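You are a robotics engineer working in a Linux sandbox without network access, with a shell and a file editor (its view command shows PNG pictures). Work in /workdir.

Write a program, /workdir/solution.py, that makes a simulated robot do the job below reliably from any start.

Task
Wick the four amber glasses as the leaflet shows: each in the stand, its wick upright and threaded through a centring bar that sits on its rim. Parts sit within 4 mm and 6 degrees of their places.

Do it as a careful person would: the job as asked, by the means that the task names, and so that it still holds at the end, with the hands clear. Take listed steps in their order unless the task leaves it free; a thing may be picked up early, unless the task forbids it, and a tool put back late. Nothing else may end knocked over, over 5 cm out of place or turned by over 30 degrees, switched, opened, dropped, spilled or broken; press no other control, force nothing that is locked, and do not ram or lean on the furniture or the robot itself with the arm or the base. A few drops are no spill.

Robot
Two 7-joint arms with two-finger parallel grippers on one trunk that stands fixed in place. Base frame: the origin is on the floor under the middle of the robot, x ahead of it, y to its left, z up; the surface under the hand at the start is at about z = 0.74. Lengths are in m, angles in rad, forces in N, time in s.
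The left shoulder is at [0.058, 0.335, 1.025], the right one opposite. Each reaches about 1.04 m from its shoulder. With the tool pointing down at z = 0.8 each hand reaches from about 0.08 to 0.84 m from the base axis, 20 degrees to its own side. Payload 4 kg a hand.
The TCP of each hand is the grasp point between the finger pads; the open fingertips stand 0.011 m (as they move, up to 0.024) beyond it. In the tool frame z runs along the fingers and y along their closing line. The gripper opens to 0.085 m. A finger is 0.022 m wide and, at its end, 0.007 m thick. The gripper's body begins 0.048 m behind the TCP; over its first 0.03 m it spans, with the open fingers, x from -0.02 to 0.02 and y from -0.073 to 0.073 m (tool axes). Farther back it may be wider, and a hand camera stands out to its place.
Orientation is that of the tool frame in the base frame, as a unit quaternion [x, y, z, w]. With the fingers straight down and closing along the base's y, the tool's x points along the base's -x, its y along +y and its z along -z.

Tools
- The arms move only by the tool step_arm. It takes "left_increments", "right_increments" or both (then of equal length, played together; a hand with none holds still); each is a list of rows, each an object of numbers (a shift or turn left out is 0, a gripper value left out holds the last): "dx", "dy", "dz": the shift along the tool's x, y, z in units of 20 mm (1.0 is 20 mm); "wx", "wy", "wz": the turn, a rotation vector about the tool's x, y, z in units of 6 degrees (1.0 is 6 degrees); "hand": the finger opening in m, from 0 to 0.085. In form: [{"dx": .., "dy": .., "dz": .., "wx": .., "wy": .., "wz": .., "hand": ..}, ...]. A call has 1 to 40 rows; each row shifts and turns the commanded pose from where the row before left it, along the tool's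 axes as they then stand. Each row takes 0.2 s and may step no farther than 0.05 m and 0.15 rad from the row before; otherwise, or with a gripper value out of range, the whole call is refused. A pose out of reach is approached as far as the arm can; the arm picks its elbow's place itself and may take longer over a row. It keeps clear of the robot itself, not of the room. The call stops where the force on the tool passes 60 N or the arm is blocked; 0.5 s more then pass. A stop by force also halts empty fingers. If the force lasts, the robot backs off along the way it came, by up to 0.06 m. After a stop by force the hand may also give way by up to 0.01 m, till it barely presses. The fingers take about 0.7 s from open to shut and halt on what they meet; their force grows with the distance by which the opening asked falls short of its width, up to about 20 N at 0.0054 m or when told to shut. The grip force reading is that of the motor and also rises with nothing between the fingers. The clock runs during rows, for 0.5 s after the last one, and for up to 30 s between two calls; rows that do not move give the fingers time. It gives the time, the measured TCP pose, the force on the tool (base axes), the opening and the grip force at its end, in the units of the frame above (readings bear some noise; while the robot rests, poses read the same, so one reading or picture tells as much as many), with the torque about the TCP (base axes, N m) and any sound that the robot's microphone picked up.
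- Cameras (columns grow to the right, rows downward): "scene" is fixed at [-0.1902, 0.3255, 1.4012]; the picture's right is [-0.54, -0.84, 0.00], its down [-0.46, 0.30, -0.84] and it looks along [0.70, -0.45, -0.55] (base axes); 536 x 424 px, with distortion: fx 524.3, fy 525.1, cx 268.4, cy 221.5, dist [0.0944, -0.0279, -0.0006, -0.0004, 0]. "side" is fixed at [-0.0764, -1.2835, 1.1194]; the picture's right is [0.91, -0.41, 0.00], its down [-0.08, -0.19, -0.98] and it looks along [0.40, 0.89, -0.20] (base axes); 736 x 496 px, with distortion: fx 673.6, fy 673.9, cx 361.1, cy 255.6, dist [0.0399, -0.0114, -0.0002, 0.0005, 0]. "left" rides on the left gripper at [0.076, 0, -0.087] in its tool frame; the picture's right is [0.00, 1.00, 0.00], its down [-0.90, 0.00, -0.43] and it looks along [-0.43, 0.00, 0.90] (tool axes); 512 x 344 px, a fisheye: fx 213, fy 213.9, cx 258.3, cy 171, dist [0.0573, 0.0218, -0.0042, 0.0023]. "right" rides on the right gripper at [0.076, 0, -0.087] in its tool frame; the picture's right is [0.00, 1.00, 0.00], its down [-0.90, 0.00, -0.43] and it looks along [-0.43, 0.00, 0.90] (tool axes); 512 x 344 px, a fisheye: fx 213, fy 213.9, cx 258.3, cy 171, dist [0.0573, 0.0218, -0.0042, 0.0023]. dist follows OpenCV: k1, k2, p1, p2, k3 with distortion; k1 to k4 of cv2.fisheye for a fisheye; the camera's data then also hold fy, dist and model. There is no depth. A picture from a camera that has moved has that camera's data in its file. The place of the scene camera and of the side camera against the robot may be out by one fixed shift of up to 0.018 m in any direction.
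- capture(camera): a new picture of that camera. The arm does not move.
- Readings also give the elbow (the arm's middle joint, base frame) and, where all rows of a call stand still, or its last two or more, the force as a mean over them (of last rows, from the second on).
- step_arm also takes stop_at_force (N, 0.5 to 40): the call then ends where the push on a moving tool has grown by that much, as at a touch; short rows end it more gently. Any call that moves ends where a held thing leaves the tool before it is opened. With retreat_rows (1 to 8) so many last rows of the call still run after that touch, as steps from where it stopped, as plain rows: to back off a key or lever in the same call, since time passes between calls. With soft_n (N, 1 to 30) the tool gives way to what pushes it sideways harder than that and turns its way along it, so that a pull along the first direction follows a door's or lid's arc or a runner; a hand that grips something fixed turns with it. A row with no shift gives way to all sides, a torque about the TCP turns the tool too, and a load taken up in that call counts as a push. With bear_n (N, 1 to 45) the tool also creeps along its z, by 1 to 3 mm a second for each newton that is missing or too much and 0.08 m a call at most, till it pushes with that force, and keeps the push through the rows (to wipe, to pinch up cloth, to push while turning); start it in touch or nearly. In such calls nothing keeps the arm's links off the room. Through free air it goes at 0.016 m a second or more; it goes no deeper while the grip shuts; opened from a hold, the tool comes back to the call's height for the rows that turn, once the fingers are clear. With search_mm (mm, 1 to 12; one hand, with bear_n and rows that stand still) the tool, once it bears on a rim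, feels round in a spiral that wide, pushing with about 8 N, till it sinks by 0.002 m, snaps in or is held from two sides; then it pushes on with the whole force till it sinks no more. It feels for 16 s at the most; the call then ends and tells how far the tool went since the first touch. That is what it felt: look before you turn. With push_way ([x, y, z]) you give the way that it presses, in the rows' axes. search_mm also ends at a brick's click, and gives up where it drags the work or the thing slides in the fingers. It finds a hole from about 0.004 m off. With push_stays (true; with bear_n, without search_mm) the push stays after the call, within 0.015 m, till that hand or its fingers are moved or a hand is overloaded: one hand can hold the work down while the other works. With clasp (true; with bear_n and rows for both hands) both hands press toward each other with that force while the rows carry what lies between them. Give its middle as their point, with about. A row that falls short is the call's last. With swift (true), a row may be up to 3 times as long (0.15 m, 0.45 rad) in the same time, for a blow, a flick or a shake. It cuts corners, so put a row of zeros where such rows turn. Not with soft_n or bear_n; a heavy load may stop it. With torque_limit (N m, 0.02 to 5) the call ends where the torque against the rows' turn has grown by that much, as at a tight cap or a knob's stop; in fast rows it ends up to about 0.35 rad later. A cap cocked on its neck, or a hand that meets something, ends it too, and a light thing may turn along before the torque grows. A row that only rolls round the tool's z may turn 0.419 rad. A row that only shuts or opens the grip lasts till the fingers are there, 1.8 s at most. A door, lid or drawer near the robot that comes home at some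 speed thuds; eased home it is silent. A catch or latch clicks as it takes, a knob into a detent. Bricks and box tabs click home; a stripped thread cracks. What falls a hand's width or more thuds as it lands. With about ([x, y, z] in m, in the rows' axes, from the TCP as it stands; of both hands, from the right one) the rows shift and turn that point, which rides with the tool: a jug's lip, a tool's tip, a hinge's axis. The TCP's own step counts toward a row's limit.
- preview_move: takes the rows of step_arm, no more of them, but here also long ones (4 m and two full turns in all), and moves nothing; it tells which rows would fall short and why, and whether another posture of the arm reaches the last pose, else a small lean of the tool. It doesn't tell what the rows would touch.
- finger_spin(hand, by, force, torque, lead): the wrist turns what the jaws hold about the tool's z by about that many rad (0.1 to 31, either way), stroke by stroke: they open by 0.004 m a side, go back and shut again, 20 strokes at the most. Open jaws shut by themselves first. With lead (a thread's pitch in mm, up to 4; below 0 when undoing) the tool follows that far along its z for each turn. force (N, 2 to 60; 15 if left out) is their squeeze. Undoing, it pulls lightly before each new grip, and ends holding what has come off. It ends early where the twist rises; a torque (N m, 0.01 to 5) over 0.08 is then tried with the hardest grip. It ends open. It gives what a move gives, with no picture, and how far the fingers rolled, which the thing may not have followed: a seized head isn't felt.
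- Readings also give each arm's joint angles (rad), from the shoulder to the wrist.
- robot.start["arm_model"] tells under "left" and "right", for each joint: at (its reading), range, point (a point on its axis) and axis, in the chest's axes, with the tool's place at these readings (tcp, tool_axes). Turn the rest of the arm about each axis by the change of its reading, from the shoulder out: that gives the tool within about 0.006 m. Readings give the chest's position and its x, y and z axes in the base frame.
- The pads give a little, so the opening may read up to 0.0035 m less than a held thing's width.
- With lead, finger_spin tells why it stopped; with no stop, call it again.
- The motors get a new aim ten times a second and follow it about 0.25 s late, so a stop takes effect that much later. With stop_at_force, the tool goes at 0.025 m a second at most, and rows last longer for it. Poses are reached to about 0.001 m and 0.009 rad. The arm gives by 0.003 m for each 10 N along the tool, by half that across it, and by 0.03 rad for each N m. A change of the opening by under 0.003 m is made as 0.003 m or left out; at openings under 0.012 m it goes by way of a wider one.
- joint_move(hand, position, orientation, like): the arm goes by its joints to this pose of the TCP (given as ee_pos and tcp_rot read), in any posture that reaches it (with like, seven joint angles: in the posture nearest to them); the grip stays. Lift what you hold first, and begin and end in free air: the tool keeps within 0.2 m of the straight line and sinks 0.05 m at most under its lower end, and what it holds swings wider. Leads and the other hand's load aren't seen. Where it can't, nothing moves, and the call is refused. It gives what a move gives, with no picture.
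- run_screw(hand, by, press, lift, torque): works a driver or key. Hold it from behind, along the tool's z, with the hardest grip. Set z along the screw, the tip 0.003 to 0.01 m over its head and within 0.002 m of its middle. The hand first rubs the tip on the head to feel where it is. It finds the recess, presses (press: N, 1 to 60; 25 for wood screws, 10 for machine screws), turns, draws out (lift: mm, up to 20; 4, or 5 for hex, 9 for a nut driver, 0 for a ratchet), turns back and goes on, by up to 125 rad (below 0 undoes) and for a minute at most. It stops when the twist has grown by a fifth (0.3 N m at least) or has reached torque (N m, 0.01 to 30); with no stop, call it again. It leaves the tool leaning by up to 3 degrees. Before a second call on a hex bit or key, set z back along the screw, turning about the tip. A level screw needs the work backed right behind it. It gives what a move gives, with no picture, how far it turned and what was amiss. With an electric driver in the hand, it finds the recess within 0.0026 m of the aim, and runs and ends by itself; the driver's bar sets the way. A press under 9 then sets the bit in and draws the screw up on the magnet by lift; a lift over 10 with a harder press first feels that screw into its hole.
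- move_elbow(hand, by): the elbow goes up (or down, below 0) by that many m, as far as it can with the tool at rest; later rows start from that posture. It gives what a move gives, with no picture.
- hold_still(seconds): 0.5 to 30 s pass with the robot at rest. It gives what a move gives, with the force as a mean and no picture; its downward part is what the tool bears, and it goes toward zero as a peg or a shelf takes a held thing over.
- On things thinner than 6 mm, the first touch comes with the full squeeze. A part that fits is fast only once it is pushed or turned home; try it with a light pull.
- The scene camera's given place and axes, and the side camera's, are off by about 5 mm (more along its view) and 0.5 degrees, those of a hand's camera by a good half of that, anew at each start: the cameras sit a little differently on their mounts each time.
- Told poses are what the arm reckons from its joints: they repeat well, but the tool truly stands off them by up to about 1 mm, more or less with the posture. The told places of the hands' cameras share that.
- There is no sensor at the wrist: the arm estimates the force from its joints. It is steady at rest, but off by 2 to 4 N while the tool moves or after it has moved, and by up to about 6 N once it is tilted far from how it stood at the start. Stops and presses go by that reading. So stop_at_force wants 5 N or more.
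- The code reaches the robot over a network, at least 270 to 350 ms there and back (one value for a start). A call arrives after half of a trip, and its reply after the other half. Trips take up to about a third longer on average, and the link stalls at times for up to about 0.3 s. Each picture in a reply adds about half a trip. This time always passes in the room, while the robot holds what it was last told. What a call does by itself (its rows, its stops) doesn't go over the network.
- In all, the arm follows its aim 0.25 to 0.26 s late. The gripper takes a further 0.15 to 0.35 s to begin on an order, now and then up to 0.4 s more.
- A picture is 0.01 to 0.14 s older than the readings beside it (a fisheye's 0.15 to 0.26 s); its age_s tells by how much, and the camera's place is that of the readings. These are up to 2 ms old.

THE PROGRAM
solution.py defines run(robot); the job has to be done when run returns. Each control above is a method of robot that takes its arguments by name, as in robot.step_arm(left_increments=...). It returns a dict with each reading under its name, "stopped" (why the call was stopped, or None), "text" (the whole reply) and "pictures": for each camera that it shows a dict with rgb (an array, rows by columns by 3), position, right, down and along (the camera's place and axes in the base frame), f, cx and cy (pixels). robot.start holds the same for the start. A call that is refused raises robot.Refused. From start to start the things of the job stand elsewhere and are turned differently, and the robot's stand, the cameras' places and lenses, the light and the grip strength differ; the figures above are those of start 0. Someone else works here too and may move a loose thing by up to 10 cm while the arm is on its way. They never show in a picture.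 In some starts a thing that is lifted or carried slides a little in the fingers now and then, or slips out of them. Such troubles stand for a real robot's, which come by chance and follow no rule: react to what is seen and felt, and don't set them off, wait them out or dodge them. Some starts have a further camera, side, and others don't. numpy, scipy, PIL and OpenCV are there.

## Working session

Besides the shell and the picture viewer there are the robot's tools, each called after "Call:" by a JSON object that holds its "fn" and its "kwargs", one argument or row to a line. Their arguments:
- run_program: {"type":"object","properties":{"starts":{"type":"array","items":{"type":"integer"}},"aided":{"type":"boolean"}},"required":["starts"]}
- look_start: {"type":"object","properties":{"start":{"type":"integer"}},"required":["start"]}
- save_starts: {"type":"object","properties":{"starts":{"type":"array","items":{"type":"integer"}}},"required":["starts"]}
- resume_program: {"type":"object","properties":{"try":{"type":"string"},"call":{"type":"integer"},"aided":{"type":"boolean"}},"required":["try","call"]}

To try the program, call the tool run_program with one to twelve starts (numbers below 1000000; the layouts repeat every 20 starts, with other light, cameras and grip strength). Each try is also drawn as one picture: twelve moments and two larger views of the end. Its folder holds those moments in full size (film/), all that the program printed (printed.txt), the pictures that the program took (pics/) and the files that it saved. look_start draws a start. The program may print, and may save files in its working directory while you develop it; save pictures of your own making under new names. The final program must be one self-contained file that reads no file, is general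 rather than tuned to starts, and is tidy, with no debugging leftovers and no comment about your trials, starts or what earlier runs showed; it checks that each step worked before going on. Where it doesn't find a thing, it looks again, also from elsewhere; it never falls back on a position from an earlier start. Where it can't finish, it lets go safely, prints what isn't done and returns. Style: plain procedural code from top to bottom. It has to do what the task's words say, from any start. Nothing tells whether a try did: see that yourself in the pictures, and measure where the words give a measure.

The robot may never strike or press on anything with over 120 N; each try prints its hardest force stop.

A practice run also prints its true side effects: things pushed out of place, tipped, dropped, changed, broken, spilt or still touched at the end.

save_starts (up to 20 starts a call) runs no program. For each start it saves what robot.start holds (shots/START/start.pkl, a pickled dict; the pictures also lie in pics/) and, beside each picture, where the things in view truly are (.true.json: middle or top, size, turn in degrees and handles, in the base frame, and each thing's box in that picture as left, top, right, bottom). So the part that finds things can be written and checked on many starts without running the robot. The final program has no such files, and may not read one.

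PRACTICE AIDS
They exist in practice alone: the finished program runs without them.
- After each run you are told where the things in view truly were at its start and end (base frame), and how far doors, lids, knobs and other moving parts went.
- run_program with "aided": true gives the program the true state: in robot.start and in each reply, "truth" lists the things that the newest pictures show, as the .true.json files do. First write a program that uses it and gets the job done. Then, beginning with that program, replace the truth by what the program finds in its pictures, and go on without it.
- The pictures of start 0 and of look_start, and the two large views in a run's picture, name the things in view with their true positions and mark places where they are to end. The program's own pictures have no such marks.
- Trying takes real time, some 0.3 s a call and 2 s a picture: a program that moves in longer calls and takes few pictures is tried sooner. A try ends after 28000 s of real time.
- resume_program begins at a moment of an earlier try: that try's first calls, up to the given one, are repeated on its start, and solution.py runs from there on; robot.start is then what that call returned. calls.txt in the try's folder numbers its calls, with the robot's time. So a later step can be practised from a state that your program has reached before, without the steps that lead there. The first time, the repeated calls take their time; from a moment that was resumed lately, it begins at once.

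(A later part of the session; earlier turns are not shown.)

Call:
{"fn": "run_program", "kwargs": {
  "starts": [124,125,126,128,129,130,131,132,134,135,136,137],
  "aided": true
}}

```text
start 124: the program ran to its end; ended at 597 s after 280 calls; force stops 0; side effects: none; picture: runs/014_start124/film.png
truly, at the start (base frame, m): amber glass middle [0.46, 0.215, 0.777], turned -177.0 degrees; long wick middle [0.553, -0.335, 0.792], turned -90.0 degrees; centring bar middle [0.409, -0.207, 0.756], turned -144.0 degrees; amber glass middle [0.553, 0.267, 0.777], turned -52.0 degrees; long wick middle [0.553, -0.41, 0.792], turned -90.0 degrees; centring bar middle [0.4, -0.144, 0.756], turned 158.0 degrees; amber glass middle [0.418, 0.124, 0.777], turned 139.0 degrees; long wick middle [0.483, -0.335, 0.792], turned -90.0 degrees; centring bar middle [0.359, -0.083, 0.756], turned 165.0 degrees; amber glass middle [0.537, 0.175, 0.777], turned -18.0 degrees; long wick middle [0.483, -0.41, 0.792], turned -90.0 degrees; centring bar middle [0.418, -0.451, 0.756], turned -68.0 degrees; pouring stand middle [0.518, -0.12, 0.763], turned -90.0 degrees; blue work board middle [0.453, -0.12, 0.744], turned -90.0 degrees; candle batch leaflet middle [0.758, -0.073, 0.873], turned -88.0 degrees
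truly, at the end (base frame, m): amber glass middle [0.517, -0.081, 0.793], turned 139.0 degrees; long wick middle [0.517, -0.002, 0.814], turned -59.0 degrees; centring bar middle [0.519, -0.16, 0.822], turned -180.0 degrees; amber glass middle [0.517, -0.003, 0.793], turned -53.0 degrees; long wick middle [0.518, -0.16, 0.814], turned -30.0 degrees; centring bar middle [0.517, -0.081, 0.822], turned -180.0 degrees; amber glass middle [0.518, -0.238, 0.793], turned 140.0 degrees; long wick middle [0.517, -0.082, 0.814], turned -90.0 degrees; centring bar middle [0.517, -0.003, 0.822], turned -180.0 degrees; amber glass middle [0.519, -0.16, 0.793], turned -18.0 degrees; long wick middle [0.519, -0.238, 0.814], turned -90.0 degrees; centring bar middle [0.519, -0.238, 0.822], turned -180.0 degrees; pouring stand middle [0.518, -0.12, 0.763], turned -90.0 degrees; blue work board middle [0.453, -0.12, 0.744], turned -90.0 degrees; candle batch leaflet middle [0.758, -0.073, 0.873], turned -88.0 degrees
Not done: nothing
VERDICT GOOD glass 1.0/0 1.4/0 1.0/0 1.0/0 | wick 1.4/0 1.0/0 1.4/0 1.4/1 | bar 1.4/0 1.4/0 1.0/0 1.0/0

start 125: the program ran to its end; ended at 567 s after 262 calls; force stops 0; side effects: none; picture: runs/014_start125/film.png
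truly, at the start (base frame, m): amber glass middle [0.542, 0.106, 0.777], turned 125.0 degrees; long wick middle [0.503, -0.385, 0.792], turned -90.0 degrees; centring bar middle [0.51, -0.546, 0.756], turned -29.0 degrees; amber glass middle [0.463, 0.199, 0.777], turned -117.0 degrees; long wick middle [0.503, -0.46, 0.792], turned -90.0 degrees; centring bar middle [0.468, -0.425, 0.756], turned 89.0 degrees; amber glass middle [0.277, -0.114, 0.777], turned 162.0 degrees; long wick middle [0.433, -0.385, 0.792], turned -90.0 degrees; centring bar middle [0.287, -0.363, 0.756], turned -149.0 degrees; amber glass middle [0.335, 0.07, 0.777], turned 45.0 degrees; long wick middle [0.433, -0.46, 0.792], turned -90.0 degrees; centring bar middle [0.363, -0.507, 0.756], turned -42.0 degrees; pouring stand middle [0.468, -0.17, 0.763], turned -90.0 degrees; candle batch leaflet middle [0.726, -0.14, 0.873], turned -92.0 degrees; blue work board middle [0.403, -0.17, 0.744], turned -90.0 degrees
truly, at the end (base frame, m): amber glass middle [0.468, -0.132, 0.793], turned 110.0 degrees; long wick middle [0.468, -0.132, 0.814], turned -90.0 degrees; centring bar middle [0.469, -0.21, 0.822], turned 0.0 degrees; amber glass middle [0.469, -0.053, 0.793], turned -162.0 degrees; long wick middle [0.469, -0.288, 0.814], turned -88.0 degrees; centring bar middle [0.469, -0.052, 0.822], turned 179.0 degrees; amber glass middle [0.468, -0.288, 0.793], turned 165.0 degrees; long wick middle [0.469, -0.052, 0.814], turned -90.0 degrees; centring bar middle [0.468, -0.287, 0.822], turned -179.0 degrees; amber glass middle [0.468, -0.21, 0.793], turned 45.0 degrees; long wick middle [0.468, -0.21, 0.814], turned -90.0 degrees; centring bar middle [0.469, -0.132, 0.822], turned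 0.0 degrees; pouring stand middle [0.468, -0.17, 0.763], turned -90.0 degrees; blue work board middle [0.403, -0.17, 0.744], turned -90.0 degrees; candle batch leaflet middle [0.726, -0.14, 0.873], turned -92.0 degrees
Not done: nothing
VERDICT GOOD glass 1.0/0 1.0/0 1.0/0 1.0/0 | wick 1.4/0 1.0/1 1.0/0 1.4/0 | bar 0.2/1 1.4/0 1.4/0 1.4/0

start 126: the program ran to its end; ended at 551 s after 261 calls; force stops 0; side effects: none; picture: runs/014_start126/film.png
truly, at the start (base frame, m): amber glass middle [0.314, -0.169, 0.777], turned -108.0 degrees; long wick middle [0.503, -0.385, 0.792], turned -90.0 degrees; centring bar middle [0.366, -0.401, 0.756], turned -99.0 degrees; amber glass middle [0.418, 0.215, 0.777], turned 18.0 degrees; long wick middle [0.503, -0.46, 0.792], turned -90.0 degrees; centring bar middle [0.272, -0.366, 0.756], turned 19.0 degrees; amber glass middle [0.47, 0.054, 0.777], turned 71.0 degrees; long wick middle [0.433, -0.385, 0.792], turned -90.0 degrees; centring bar middle [0.561, -0.535, 0.756], turned 95.0 degrees; amber glass middle [0.337, 0.084, 0.777], turned 18.0 degrees; long wick middle [0.433, -0.46, 0.792], turned -90.0 degrees; centring bar middle [0.311, -0.466, 0.756], turned -128.0 degrees; pouring stand middle [0.468, -0.17, 0.763], turned -90.0 degrees; candle batch leaflet middle [0.711, -0.221, 0.873], turned -81.0 degrees; blue work board middle [0.403, -0.17, 0.744], turned -90.0 degrees
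truly, at the end (base frame, m): amber glass middle [0.467, -0.287, 0.793], turned -107.0 degrees; long wick middle [0.469, -0.132, 0.814], turned -90.0 degrees; centring bar middle [0.469, -0.053, 0.822], turned 0.0 degrees; amber glass middle [0.468, -0.054, 0.793], turned 63.0 degrees; long wick middle [0.467, -0.287, 0.814], turned -90.0 degrees; centring bar middle [0.468, -0.209, 0.822], turned 0.0 degrees; amber glass middle [0.468, -0.209, 0.793], turned 71.0 degrees; long wick middle [0.468, -0.052, 0.814], turned -90.0 degrees; centring bar middle [0.467, -0.287, 0.822], turned 0.0 degrees; amber glass middle [0.469, -0.132, 0.793], turned 63.0 degrees; long wick middle [0.468, -0.209, 0.814], turned -90.0 degrees; centring bar middle [0.468, -0.132, 0.822], turned 179.0 degrees; pouring stand middle [0.468, -0.17, 0.763], turned -90.0 degrees; blue work board middle [0.403, -0.17, 0.744], turned -90.0 degrees; candle batch leaflet middle [0.711, -0.221, 0.873], turned -81.0 degrees
Not done: nothing
VERDICT GOOD glass 1.0/0 0.3/0 1.4/0 1.0/0 | wick 1.0/1 0.0/0 1.4/1 1.0/0 | bar 1.0/0 0.2/0 1.0/0 1.0/0

start 128: the program ran to its end; ended at 572 s after 261 calls; force stops 0; side effects: none; picture: runs/014_start128/film.png
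truly, at the start (base frame, m): amber glass middle [0.299, 0.137, 0.777], turned -29.0 degrees; long wick middle [0.503, -0.385, 0.792], turned -90.0 degrees; centring bar middle [0.276, -0.27, 0.756], turned -168.0 degrees; amber glass middle [0.431, 0.193, 0.777], turned -152.0 degrees; long wick middle [0.503, -0.46, 0.792], turned -90.0 degrees; centring bar middle [0.266, -0.07, 0.756], turned 157.0 degrees; amber glass middle [0.299, -0.003, 0.777], turned 170.0 degrees; long wick middle [0.433, -0.385, 0.792], turned -90.0 degrees; centring bar middle [0.297, -0.406, 0.756], turned 24.0 degrees; amber glass middle [0.347, -0.113, 0.777], turned -54.0 degrees; long wick middle [0.433, -0.46, 0.792], turned -90.0 degrees; centring bar middle [0.322, -0.554, 0.756], turned -113.0 degrees; pouring stand middle [0.468, -0.17, 0.763], turned -90.0 degrees; blue work board middle [0.403, -0.17, 0.744], turned -90.0 degrees; candle batch leaflet middle [0.688, -0.13, 0.873], turned -90.0 degrees
truly, at the end (base frame, m): amber glass middle [0.468, -0.13, 0.793], turned 17.0 degrees; long wick middle [0.468, -0.053, 0.814], turned -77.0 degrees; centring bar middle [0.468, -0.129, 0.822], turned -179.0 degrees; amber glass middle [0.467, -0.054, 0.793], turned -152.0 degrees; long wick middle [0.469, -0.285, 0.814], turned -90.0 degrees; centring bar middle [0.468, -0.054, 0.822], turned 180.0 degrees; amber glass middle [0.468, -0.209, 0.793], turned 170.0 degrees; long wick middle [0.468, -0.13, 0.814], turned -89.0 degrees; centring bar middle [0.469, -0.208, 0.822], turned 0.0 degrees; amber glass middle [0.468, -0.286, 0.793], turned -54.0 degrees; long wick middle [0.468, -0.209, 0.814], turned -90.0 degrees; centring bar middle [0.468, -0.286, 0.822],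 turned -180.0 degrees; pouring stand middle [0.468, -0.17, 0.763], turned -90.0 degrees; blue work board middle [0.403, -0.17, 0.744], turned -90.0 degrees; candle batch leaflet middle [0.688, -0.13, 0.873], turned -90.0 degrees
Not done: nothing
VERDICT GOOD glass 1.0/0 0.3/0 1.0/0 1.4/0 | wick 2.2/0 0.0/1 1.0/1 0.0/2 | bar 1.0/0 1.4/0 2.0/1 1.0/0

start 129: the program ran to its end; ended at 571 s after 262 calls; force stops 0; side effects: none; picture: runs/014_start129/film.png
truly, at the start (base frame, m): amber glass middle [0.285, 0.009, 0.777], turned 44.0 degrees; long wick middle [0.503, -0.385, 0.792], turned -90.0 degrees; centring bar middle [0.322, -0.217, 0.756], turned -100.0 degrees; amber glass middle [0.527, 0.188, 0.777], turned 135.0 degrees; long wick middle [0.503, -0.46, 0.792], turned -90.0 degrees; centring bar middle [0.555, -0.525, 0.756], turned -78.0 degrees; amber glass middle [0.509, 0.049, 0.777], turned -92.0 degrees; long wick middle [0.433, -0.385, 0.792], turned -90.0 degrees; centring bar middle [0.249, -0.404, 0.756], turned -113.0 degrees; amber glass middle [0.317, 0.185, 0.777], turned -151.0 degrees; long wick middle [0.433, -0.46, 0.792], turned -90.0 degrees; centring bar middle [0.45, -0.544, 0.756], turned 105.0 degrees; pouring stand middle [0.468, -0.17, 0.763], turned -90.0 degrees; blue work board middle [0.403, -0.17, 0.744], turned -90.0 degrees; candle batch leaflet middle [0.71, -0.141, 0.873], turned -86.0 degrees
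truly, at the end (base frame, m): amber glass middle [0.467, -0.209, 0.793], turned 44.0 degrees; long wick middle [0.468, -0.053, 0.814], turned -90.0 degrees; centring bar middle [0.467, -0.053, 0.822], turned 180.0 degrees; amber glass middle [0.468, -0.054, 0.793], turned 135.0 degrees; long wick middle [0.467, -0.287, 0.814], turned -90.0 degrees; centring bar middle [0.468, -0.208, 0.822], turned 0.0 degrees; amber glass middle [0.468, -0.288, 0.793], turned -92.0 degrees; long wick middle [0.468, -0.133, 0.814], turned -45.0 degrees; centring bar middle [0.468, -0.288, 0.822], turned -180.0 degrees; amber glass middle [0.468, -0.132, 0.793], turned -105.0 degrees; long wick middle [0.467, -0.209, 0.814], turned -90.0 degrees; centring bar middle [0.467, -0.132, 0.822], turned 180.0 degrees; pouring stand middle [0.468, -0.17, 0.763], turned -90.0 degrees; blue work board middle [0.403, -0.17, 0.744], turned -90.0 degrees; candle batch leaflet middle [0.71, -0.141, 0.873], turned -86.0 degrees
Not done: nothing
VERDICT GOOD glass 1.0/0 1.0/0 1.0/0 1.0/0 | wick 1.0/0 1.0/0 2.0/2 0.0/1 | bar 1.0/0 1.0/0 1.4/0 1.0/0

start 130: the program ran to its end; ended at 638 s after 296 calls; force stops 0; side effects: none; picture: runs/014_start130/film.png
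truly, at the start (base frame, m): amber glass middle [0.358, -0.141, 0.777], turned 94.0 degrees; long wick middle [0.503, -0.385, 0.792], turned -90.0 degrees; centring bar middle [0.319, -0.282, 0.756], turned 137.0 degrees; amber glass middle [0.512, 0.073, 0.777], turned -168.0 degrees; long wick middle [0.503, -0.46, 0.792], turned -90.0 degrees; centring bar middle [0.568, -0.459, 0.752], turned 46.0 degrees; amber glass middle [0.322, -0.03, 0.777], turned -121.0 degrees; long wick middle [0.433, -0.385, 0.792], turned -90.0 degrees; centring bar middle [0.262, -0.301, 0.756], turned -104.0 degrees; amber glass middle [0.444, 0.194, 0.777], turned 76.0 degrees; long wick middle [0.433, -0.46, 0.792], turned -90.0 degrees; centring bar middle [0.283, -0.175, 0.756], turned -67.0 degrees; pouring stand middle [0.468, -0.17, 0.763], turned -90.0 degrees; candle batch leaflet middle [0.705, -0.195, 0.873], turned -85.0 degrees; blue work board middle [0.403, -0.17, 0.744], turned -90.0 degrees
truly, at the end (base frame, m): amber glass middle [0.468, -0.287, 0.793], turned 88.0 degrees; long wick middle [0.468, -0.053, 0.814], turned -90.0 degrees; centring bar middle [0.469, -0.131, 0.822], turned 179.0 degrees; amber glass middle [0.468, -0.131, 0.793], turned 147.0 degrees; long wick middle [0.468, -0.288, 0.814], turned -90.0 degrees; centring bar middle [0.469, -0.287, 0.822], turned 0.0 degrees; amber glass middle [0.468, -0.209, 0.793], turned -118.0 degrees; long wick middle [0.468, -0.131, 0.814], turned -90.0 degrees; centring bar middle [0.469, -0.209, 0.822], turned -177.0 degrees; amber glass middle [0.468, -0.054, 0.793], turned 30.0 degrees; long wick middle [0.468, -0.209, 0.814], turned -87.0 degrees; centring bar middle [0.467, -0.054, 0.822],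 turned 0.0 degrees; pouring stand middle [0.468, -0.17, 0.763], turned -90.0 degrees; blue work board middle [0.403, -0.17, 0.744], turned -90.0 degrees; candle batch leaflet middle [0.705, -0.195, 0.873], turned -85.0 degrees
Starting over: a glass is not where it was seen
Not done: nothing
VERDICT GOOD glass 0.3/0 0.3/0 0.3/0 1.0/0 | wick 1.0/0 0.0/1 0.0/2 0.0/0 | bar 1.0/0 1.0/3 1.0/0 1.4/0

start 131: the program ran to its end; ended at 624 s after 293 calls; force stops 0; side effects: none; picture: runs/014_start131/film.png
truly, at the start (base frame, m): amber glass middle [0.612, 0.108, 0.777], turned -77.0 degrees; long wick middle [0.603, -0.335, 0.792], turned -90.0 degrees; centring bar middle [0.442, 0.005, 0.756], turned -91.0 degrees; amber glass middle [0.349, -0.015, 0.777], turned -129.0 degrees; long wick middle [0.603, -0.41, 0.792], turned -90.0 degrees; centring bar middle [0.376, -0.472, 0.756], turned 0.0 degrees; amber glass middle [0.482, 0.268, 0.777], turned 133.0 degrees; long wick middle [0.533, -0.335, 0.792], turned -90.0 degrees; centring bar middle [0.395, -0.165, 0.756], turned -16.0 degrees; amber glass middle [0.449, 0.176, 0.777], turned -17.0 degrees; long wick middle [0.533, -0.41, 0.792], turned -90.0 degrees; centring bar middle [0.608, -0.508, 0.756], turned 121.0 degrees; blue work board middle [0.503, -0.12, 0.744], turned -90.0 degrees; pouring stand middle [0.568, -0.12, 0.763], turned -90.0 degrees; candle batch leaflet middle [0.805, -0.149, 0.873], turned -82.0 degrees
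truly, at the end (base frame, m): amber glass middle [0.568, -0.158, 0.793], turned -77.0 degrees; long wick middle [0.568, -0.002, 0.814], turned -60.0 degrees; centring bar middle [0.568, -0.002, 0.822], turned 180.0 degrees; amber glass middle [0.567, -0.237, 0.793], turned -129.0 degrees; long wick middle [0.567, -0.159, 0.814], turned -75.0 degrees; centring bar middle [0.569, -0.236, 0.822], turned 0.0 degrees; amber glass middle [0.568, -0.003, 0.793], turned 134.0 degrees; long wick middle [0.566, -0.081, 0.814], turned -90.0 degrees; centring bar middle [0.567, -0.081, 0.822], turned 0.0 degrees; amber glass middle [0.567, -0.081, 0.793], turned -77.0 degrees; long wick middle [0.568, -0.237, 0.814], turned -90.0 degrees; centring bar middle [0.568, -0.159, 0.822], turned 0.0 degrees; pouring stand middle [0.568, -0.12, 0.763], turned -90.0 degrees; blue work board middle [0.503, -0.12, 0.744], turned -90.0 degrees; candle batch leaflet middle [0.805, -0.149, 0.873], turned -82.0 degrees
Starting over: the stand on its board is not in sight
Not done: nothing
VERDICT GOOD glass 1.0/0 1.0/0 1.0/0 0.3/0 | wick 0.0/1 1.0/0 2.0/0 1.0/1 | bar 1.4/0 0.2/0 1.0/0 1.0/0

start 132: the program ran to its end; ended at 863 s after 408 calls; force stops 0; side effects: none; picture: runs/014_start132/film.png
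truly, at the start (base frame, m): amber glass middle [0.328, 0.127, 0.777], turned -71.0 degrees; long wick middle [0.553, -0.335, 0.792], turned -90.0 degrees; centring bar middle [0.396, -0.023, 0.756], turned -52.0 degrees; amber glass middle [0.302, -0.03, 0.777], turned -171.0 degrees; long wick middle [0.553, -0.41, 0.792], turned -90.0 degrees; centring bar middle [0.389, -0.409, 0.756], turned -24.0 degrees; amber glass middle [0.498, 0.277, 0.777], turned -80.0 degrees; long wick middle [0.483, -0.335, 0.792], turned -90.0 degrees; centring bar middle [0.606, -0.348, 0.756], turned 97.0 degrees; amber glass middle [0.529, 0.11, 0.777], turned -90.0 degrees; long wick middle [0.483, -0.41, 0.792], turned -90.0 degrees; centring bar middle [0.313, -0.472, 0.756], turned -58.0 degrees; pouring stand middle [0.518, -0.12, 0.763], turned -90.0 degrees; blue work board middle [0.453, -0.12, 0.744], turned -90.0 degrees; candle batch leaflet middle [0.768, -0.14, 0.873], turned -78.0 degrees
truly, at the end (base frame, m): amber glass middle [0.517, -0.082, 0.793], turned -114.0 degrees; long wick middle [0.517, -0.005, 0.814], turned -104.0 degrees; centring bar middle [0.517, -0.004, 0.822], turned 0.0 degrees; amber glass middle [0.519, -0.238, 0.793], turned -170.0 degrees; long wick middle [0.52, -0.16, 0.814], turned -89.0 degrees; centring bar middle [0.517, -0.081, 0.822], turned 1.0 degrees; amber glass middle [0.517, -0.004, 0.793], turned -19.0 degrees; long wick middle [0.518, -0.081, 0.814], turned -44.0 degrees; centring bar middle [0.52, -0.238, 0.822], turned 1.0 degrees; amber glass middle [0.518, -0.16, 0.793], turned -90.0 degrees; long wick middle [0.519, -0.237, 0.814], turned -89.0 degrees; centring bar middle [0.519, -0.161, 0.822], turned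 -179.0 degrees; pouring stand middle [0.518, -0.12, 0.763], turned -90.0 degrees; blue work board middle [0.453, -0.12, 0.744], turned -90.0 degrees; candle batch leaflet middle [0.768, -0.14, 0.873], turned -78.0 degrees
Starting over: the fingers did not close on the bar
Starting over: the bar did not go down to its place
Not done: nothing
VERDICT GOOD glass 1.4/0 1.0/0 1.4/0 1.4/0 | wick 1.0/0 2.2/0 0.0/0 2.2/0 | bar 2.2/1 2.2/1 1.0/1 1.4/0

start 134: the program ran to its end; ended at 1020 s after 456 calls; force stops 0; side effects: none; picture: runs/014_start134/film.png
truly, at the start (base frame, m): amber glass middle [0.382, -0.221, 0.777], turned -11.0 degrees; long wick middle [0.553, -0.385, 0.792], turned -90.0 degrees; centring bar middle [0.597, -0.339, 0.756], turned 88.0 degrees; amber glass middle [0.595, 0.144, 0.777], turned 130.0 degrees; long wick middle [0.553, -0.46, 0.792], turned -90.0 degrees; centring bar middle [0.334, -0.099, 0.756], turned 10.0 degrees; amber glass middle [0.42, 0.202, 0.777], turned 165.0 degrees; long wick middle [0.483, -0.385, 0.792], turned -90.0 degrees; centring bar middle [0.615, -0.509, 0.752], turned -41.0 degrees; amber glass middle [0.379, -0.035, 0.777], turned 46.0 degrees; long wick middle [0.483, -0.46, 0.792], turned -90.0 degrees; centring bar middle [0.531, -0.535, 0.756], turned -66.0 degrees; pouring stand middle [0.518, -0.17, 0.763], turned -90.0 degrees; blue work board middle [0.453, -0.17, 0.744], turned -90.0 degrees; candle batch leaflet middle [0.764, -0.154, 0.873], turned -97.0 degrees
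truly, at the end (base frame, m): amber glass middle [0.518, -0.287, 0.793], turned -11.0 degrees; long wick middle [0.518, -0.052, 0.814], turned -88.0 degrees; centring bar middle [0.663, -0.101, 0.751], turned 80.0 degrees; amber glass middle [0.518, -0.053, 0.793], turned 163.0 degrees; long wick middle [0.519, -0.21, 0.814], turned -105.0 degrees; centring bar middle [0.517, -0.051, 0.822], turned 2.0 degrees; amber glass middle [0.631, -0.074, 0.777], turned -47.0 degrees; long wick middle [0.644, -0.09, 0.763], turned 71.0 degrees; centring bar middle [0.522, -0.104, 0.784], turned 6.0 degrees; amber glass middle [0.519, -0.209, 0.793], turned 47.0 degrees; long wick middle [0.518, -0.288, 0.814], turned -45.0 degrees; centring bar middle [0.518, -0.132, 0.779], turned -2.0 degrees
Starting over: a bar is not in sight
Starting over: a glass is not where it was seen
Starting over: a glass is not where it was seen
Starting over: a glass is not where it was seen
Starting over: a glass is not where it was seen
Starting over: a glass is not where it was seen
Starting over: a glass is not where it was seen
Not done: glass 3, wick 3, bar 1, bar 2, bar 3

start 135: the program ran to its end; ended at 612 s after 283 calls; force stops 0; side effects: none; picture: runs/014_start135/film.png
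truly, at the start (base frame, m): amber glass middle [0.556, 0.189, 0.777], turned 73.0 degrees; long wick middle [0.503, -0.385, 0.792], turned -90.0 degrees; centring bar middle [0.314, -0.033, 0.756], turned -65.0 degrees; amber glass middle [0.504, 0.105, 0.777], turned 127.0 degrees; long wick middle [0.503, -0.46, 0.792], turned -90.0 degrees; centring bar middle [0.332, -0.537, 0.756], turned 155.0 degrees; amber glass middle [0.384, -0.011, 0.777], turned 97.0 degrees; long wick middle [0.433, -0.385, 0.792], turned -90.0 degrees; centring bar middle [0.56, -0.527, 0.756], turned -75.0 degrees; amber glass middle [0.309, 0.1, 0.777], turned -102.0 degrees; long wick middle [0.433, -0.46, 0.792], turned -90.0 degrees; centring bar middle [0.248, -0.408, 0.756], turned 86.0 degrees; pouring stand middle [0.468, -0.17, 0.763], turned -90.0 degrees; blue work board middle [0.403, -0.17, 0.744], turned -90.0 degrees; candle batch leaflet middle [0.709, -0.089, 0.873], turned -97.0 degrees
truly, at the end (base frame, m): amber glass middle [0.468, -0.053, 0.793], turned 104.0 degrees; long wick middle [0.468, -0.053, 0.814], turned -90.0 degrees; centring bar middle [0.468, -0.053, 0.822], turned 0.0 degrees; amber glass middle [0.469, -0.209, 0.793], turned 128.0 degrees; long wick middle [0.468, -0.209, 0.814], turned -75.0 degrees; centring bar middle [0.467, -0.131, 0.822], turned -180.0 degrees; amber glass middle [0.47, -0.287, 0.793], turned 125.0 degrees; long wick middle [0.468, -0.132, 0.814], turned -135.0 degrees; centring bar middle [0.468, -0.209, 0.822], turned 180.0 degrees; amber glass middle [0.467, -0.131, 0.793], turned -147.0 degrees; long wick middle [0.47, -0.287, 0.814], turned -62.0 degrees; centring bar middle [0.47, -0.287, 0.822], turned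 180.0 degrees; pouring stand middle [0.468, -0.17, 0.763], turned -90.0 degrees; blue work board middle [0.403, -0.17, 0.744], turned -90.0 degrees; candle batch leaflet middle [0.709, -0.089, 0.873], turned -97.0 degrees
Not done: nothing
VERDICT GOOD glass 2.0/0 1.0/0 1.0/0 0.3/0 | wick 2.0/0 0.0/0 1.0/0 0.0/0 | bar 2.0/0 0.2/0 1.0/0 0.2/0

start 136: the program ran to its end; ended at 563 s after 263 calls; force stops 0; side effects: none; picture: runs/014_start136/film.png
truly, at the start (base frame, m): amber glass middle [0.319, 0.172, 0.777], turned -147.0 degrees; long wick middle [0.503, -0.385, 0.792], turned -90.0 degrees; centring bar middle [0.311, -0.089, 0.756], turned 50.0 degrees; amber glass middle [0.552, 0.122, 0.777], turned -112.0 degrees; long wick middle [0.503, -0.46, 0.792], turned -90.0 degrees; centring bar middle [0.315, -0.253, 0.756], turned -119.0 degrees; amber glass middle [0.278, -0.173, 0.777], turned 58.0 degrees; long wick middle [0.433, -0.385, 0.792], turned -90.0 degrees; centring bar middle [0.276, -0.468, 0.756], turned 96.0 degrees; amber glass middle [0.365, 0.038, 0.777], turned -38.0 degrees; long wick middle [0.433, -0.46, 0.792], turned -90.0 degrees; centring bar middle [0.303, -0.546, 0.756], turned -27.0 degrees; pouring stand middle [0.468, -0.17, 0.763], turned -90.0 degrees; blue work board middle [0.403, -0.17, 0.744], turned -90.0 degrees; candle batch leaflet middle [0.699, -0.144, 0.873], turned -91.0 degrees
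truly, at the end (base frame, m): amber glass middle [0.467, -0.131, 0.793], turned 168.0 degrees; long wick middle [0.467, -0.054, 0.814], turned -45.0 degrees; centring bar middle [0.467, -0.053, 0.822], turned 0.0 degrees; amber glass middle [0.468, -0.053, 0.793], turned -142.0 degrees; long wick middle [0.469, -0.21, 0.814], turned -105.0 degrees; centring bar middle [0.467, -0.13, 0.822], turned -180.0 degrees; amber glass middle [0.468, -0.287, 0.793], turned 58.0 degrees; long wick middle [0.468, -0.13, 0.814], turned -90.0 degrees; centring bar middle [0.467, -0.287, 0.822], turned -179.0 degrees; amber glass middle [0.468, -0.209, 0.793], turned -38.0 degrees; long wick middle [0.468, -0.286, 0.814], turned -90.0 degrees; centring bar middle [0.468, -0.209, 0.822], turned 1.0 degrees; pouring stand middle [0.468, -0.17, 0.763], turned -90.0 degrees; blue work board middle [0.403, -0.17, 0.744], turned -90.0 degrees; candle batch leaflet middle [0.699, -0.144, 0.873], turned -91.0 degrees
Not done: nothing
VERDICT GOOD glass 0.3/0 0.3/0 1.0/0 0.3/0 | wick 1.0/0 1.4/1 1.0/1 1.4/1 | bar 1.0/1 0.2/1 1.4/0 1.0/0

start 137: the program ran to its end; ended at 818 s after 393 calls; force stops 0; side effects: none; picture: runs/014_start137/film.png
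truly, at the start (base frame, m): amber glass middle [0.519, 0.225, 0.777], turned 161.0 degrees; long wick middle [0.603, -0.385, 0.792], turned -90.0 degrees; centring bar middle [0.412, -0.475, 0.756], turned -7.0 degrees; amber glass middle [0.481, -0.094, 0.777], turned -88.0 degrees; long wick middle [0.603, -0.46, 0.792], turned -90.0 degrees; centring bar middle [0.411, -0.372, 0.756], turned -22.0 degrees; amber glass middle [0.416, 0.17, 0.777], turned -84.0 degrees; long wick middle [0.533, -0.385, 0.792], turned -90.0 degrees; centring bar middle [0.472, -0.217, 0.756], turned 132.0 degrees; amber glass middle [0.362, -0.042, 0.777], turned -4.0 degrees; long wick middle [0.533, -0.46, 0.792], turned -90.0 degrees; centring bar middle [0.445, -0.432, 0.756], turned -19.0 degrees; pouring stand middle [0.568, -0.17, 0.763], turned -90.0 degrees; blue work board middle [0.503, -0.17, 0.744], turned -90.0 degrees; candle batch leaflet middle [0.807, -0.168, 0.873], turned -95.0 degrees
truly, at the end (base frame, m): amber glass middle [0.569, -0.053, 0.793], turned 150.0 degrees; long wick middle [0.569, -0.131, 0.814], turned -29.0 degrees; centring bar middle [0.568, -0.207, 0.822], turned 0.0 degrees; amber glass middle [0.568, -0.287, 0.793], turned -88.0 degrees; long wick middle [0.567, -0.287, 0.814], turned -90.0 degrees; centring bar middle [0.568, -0.131, 0.822], turned 0.0 degrees; amber glass middle [0.569, -0.131, 0.793], turned -128.0 degrees; long wick middle [0.568, -0.052, 0.814], turned -65.0 degrees; centring bar middle [0.569, -0.052, 0.822], turned 180.0 degrees; amber glass middle [0.568, -0.207, 0.793], turned -5.0 degrees; long wick middle [0.568, -0.208, 0.814], turned -45.0 degrees; centring bar middle [0.568, -0.287, 0.822], turned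 179.0 degrees; pouring stand middle [0.568, -0.17, 0.763], turned -90.0 degrees; blue work board middle [0.503, -0.17, 0.744], turned -90.0 degrees; candle batch leaflet middle [0.807, -0.168, 0.873], turned -95.0 degrees
Starting over: a glass is not where it was seen
Starting over: stopped in row 4 (right hand): the held thing left the tool; the commanded pose is now the measured one
Starting over: stopped in row 9 (right hand): the held thing left the tool; the commanded pose is now the measured one
Not done: nothing
VERDICT GOOD glass 0.3/0 2.0/0 1.0/0 1.0/0 | wick 1.0/0 1.0/2 1.0/0 1.0/0 | bar 0.2/0 2.0/0 0.2/0 1.4/0
```

```bash
cd /workdir; ls; ls runs; wc -l dev/*.py; ls runs/014*
```

```text
dev
pics
runs
shots
solution.py
start0
v
002_start18
003_start0
004_start0
005_start0
005_start1
006_start1
006_start4
006_start9
007_start11
007_start12
007_start15
007_start16
007_start17
007_start5
007_start6
007_start8
008_start10
008_start13
008_start18
008_start19
008_start2
008_start7
011_start100
011_start101
011_start118
012_start120
013_start121
013_start122
013_start123
013_start127
013_start133
013_start139
014_start124
014_start125
014_start126
014_start128
014_start129
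014_start130
014_start131
014_start132
014_start134
014_start135
014_start136
014_start137
   184 dev/aided1.py
   146 dev/aided2.py
    41 dev/data.py
    11 dev/ed.py
    32 dev/head.py
    29 dev/lib.py
    35 dev/live.py
    58 dev/motion0.py
   376 dev/p1_old.py
   404 dev/p1_vision.py
   579 dev/p2_motion.py
    69 dev/p3_debug.py
  1052 dev/sol.py
    21 dev/t2.py
     7 dev/t3.py
    10 dev/t4.py
    10 dev/t_a.py
    13 dev/t_close.py
    22 dev/t_col.py
    16 dev/t_geo.py
     5 dev/t_geo2.py
    29 dev/t_glass.py
    13 dev/t_held.py
    24 dev/t_insp.py
    23 dev/t_insp2.py
    16 dev/t_insp3.py
    32 dev/t_plan.py
    20 dev/t_rod.py
    15 dev/t_show.py
    12 dev/t_slide.py
    21 dev/t_stand.py
    17 dev/t_stand2.py
    13 dev/t_survey.py
   135 dev/v1.py
   173 dev/v2.py
  3663 total
runs/014_start124:
calls.txt
dev_log.txt
film
film.png
log.pkl
pics
printed.txt
solution.py

runs/014_start125:
calls.txt
dev_log.txt
film
film.png
log.pkl
pics
printed.txt
solution.py

runs/014_start126:
calls.txt
dev_log.txt
film
film.png
log.pkl
pics
printed.txt
solution.py

runs/014_start128:
calls.txt
dev_log.txt
film
film.png
log.pkl
pics
printed.txt
solution.py

runs/014_start129:
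calls.txt
dev_log.txt
film
film.png
log.pkl
pics
printed.txt
solution.py

runs/014_start130:
calls.txt
dev_log.txt
film
film.png
log.pkl
pics
printed.txt
solution.py

runs/014_start131:
calls.txt
dev_log.txt
film
film.png
log.pkl
pics
printed.txt
solution.py

runs/014_start132:
calls.txt
dev_log.txt
film
film.png
log.pkl
pics
printed.txt
solution.py

runs/014_start134:
calls.txt
dev_log.txt
film
film.png
log.pkl
pics
printed.txt
solution.py

runs/014_start135:
calls.txt
dev_log.txt
film
film.png
log.pkl
pics
printed.txt
solution.py

runs/014_start136:
calls.txt
dev_log.txt
film
film.png
log.pkl
pics
printed.txt
solution.py

runs/014_start137:
calls.txt
dev_log.txt
film
film.png
log.pkl
pics
printed.txt
solution.py
```

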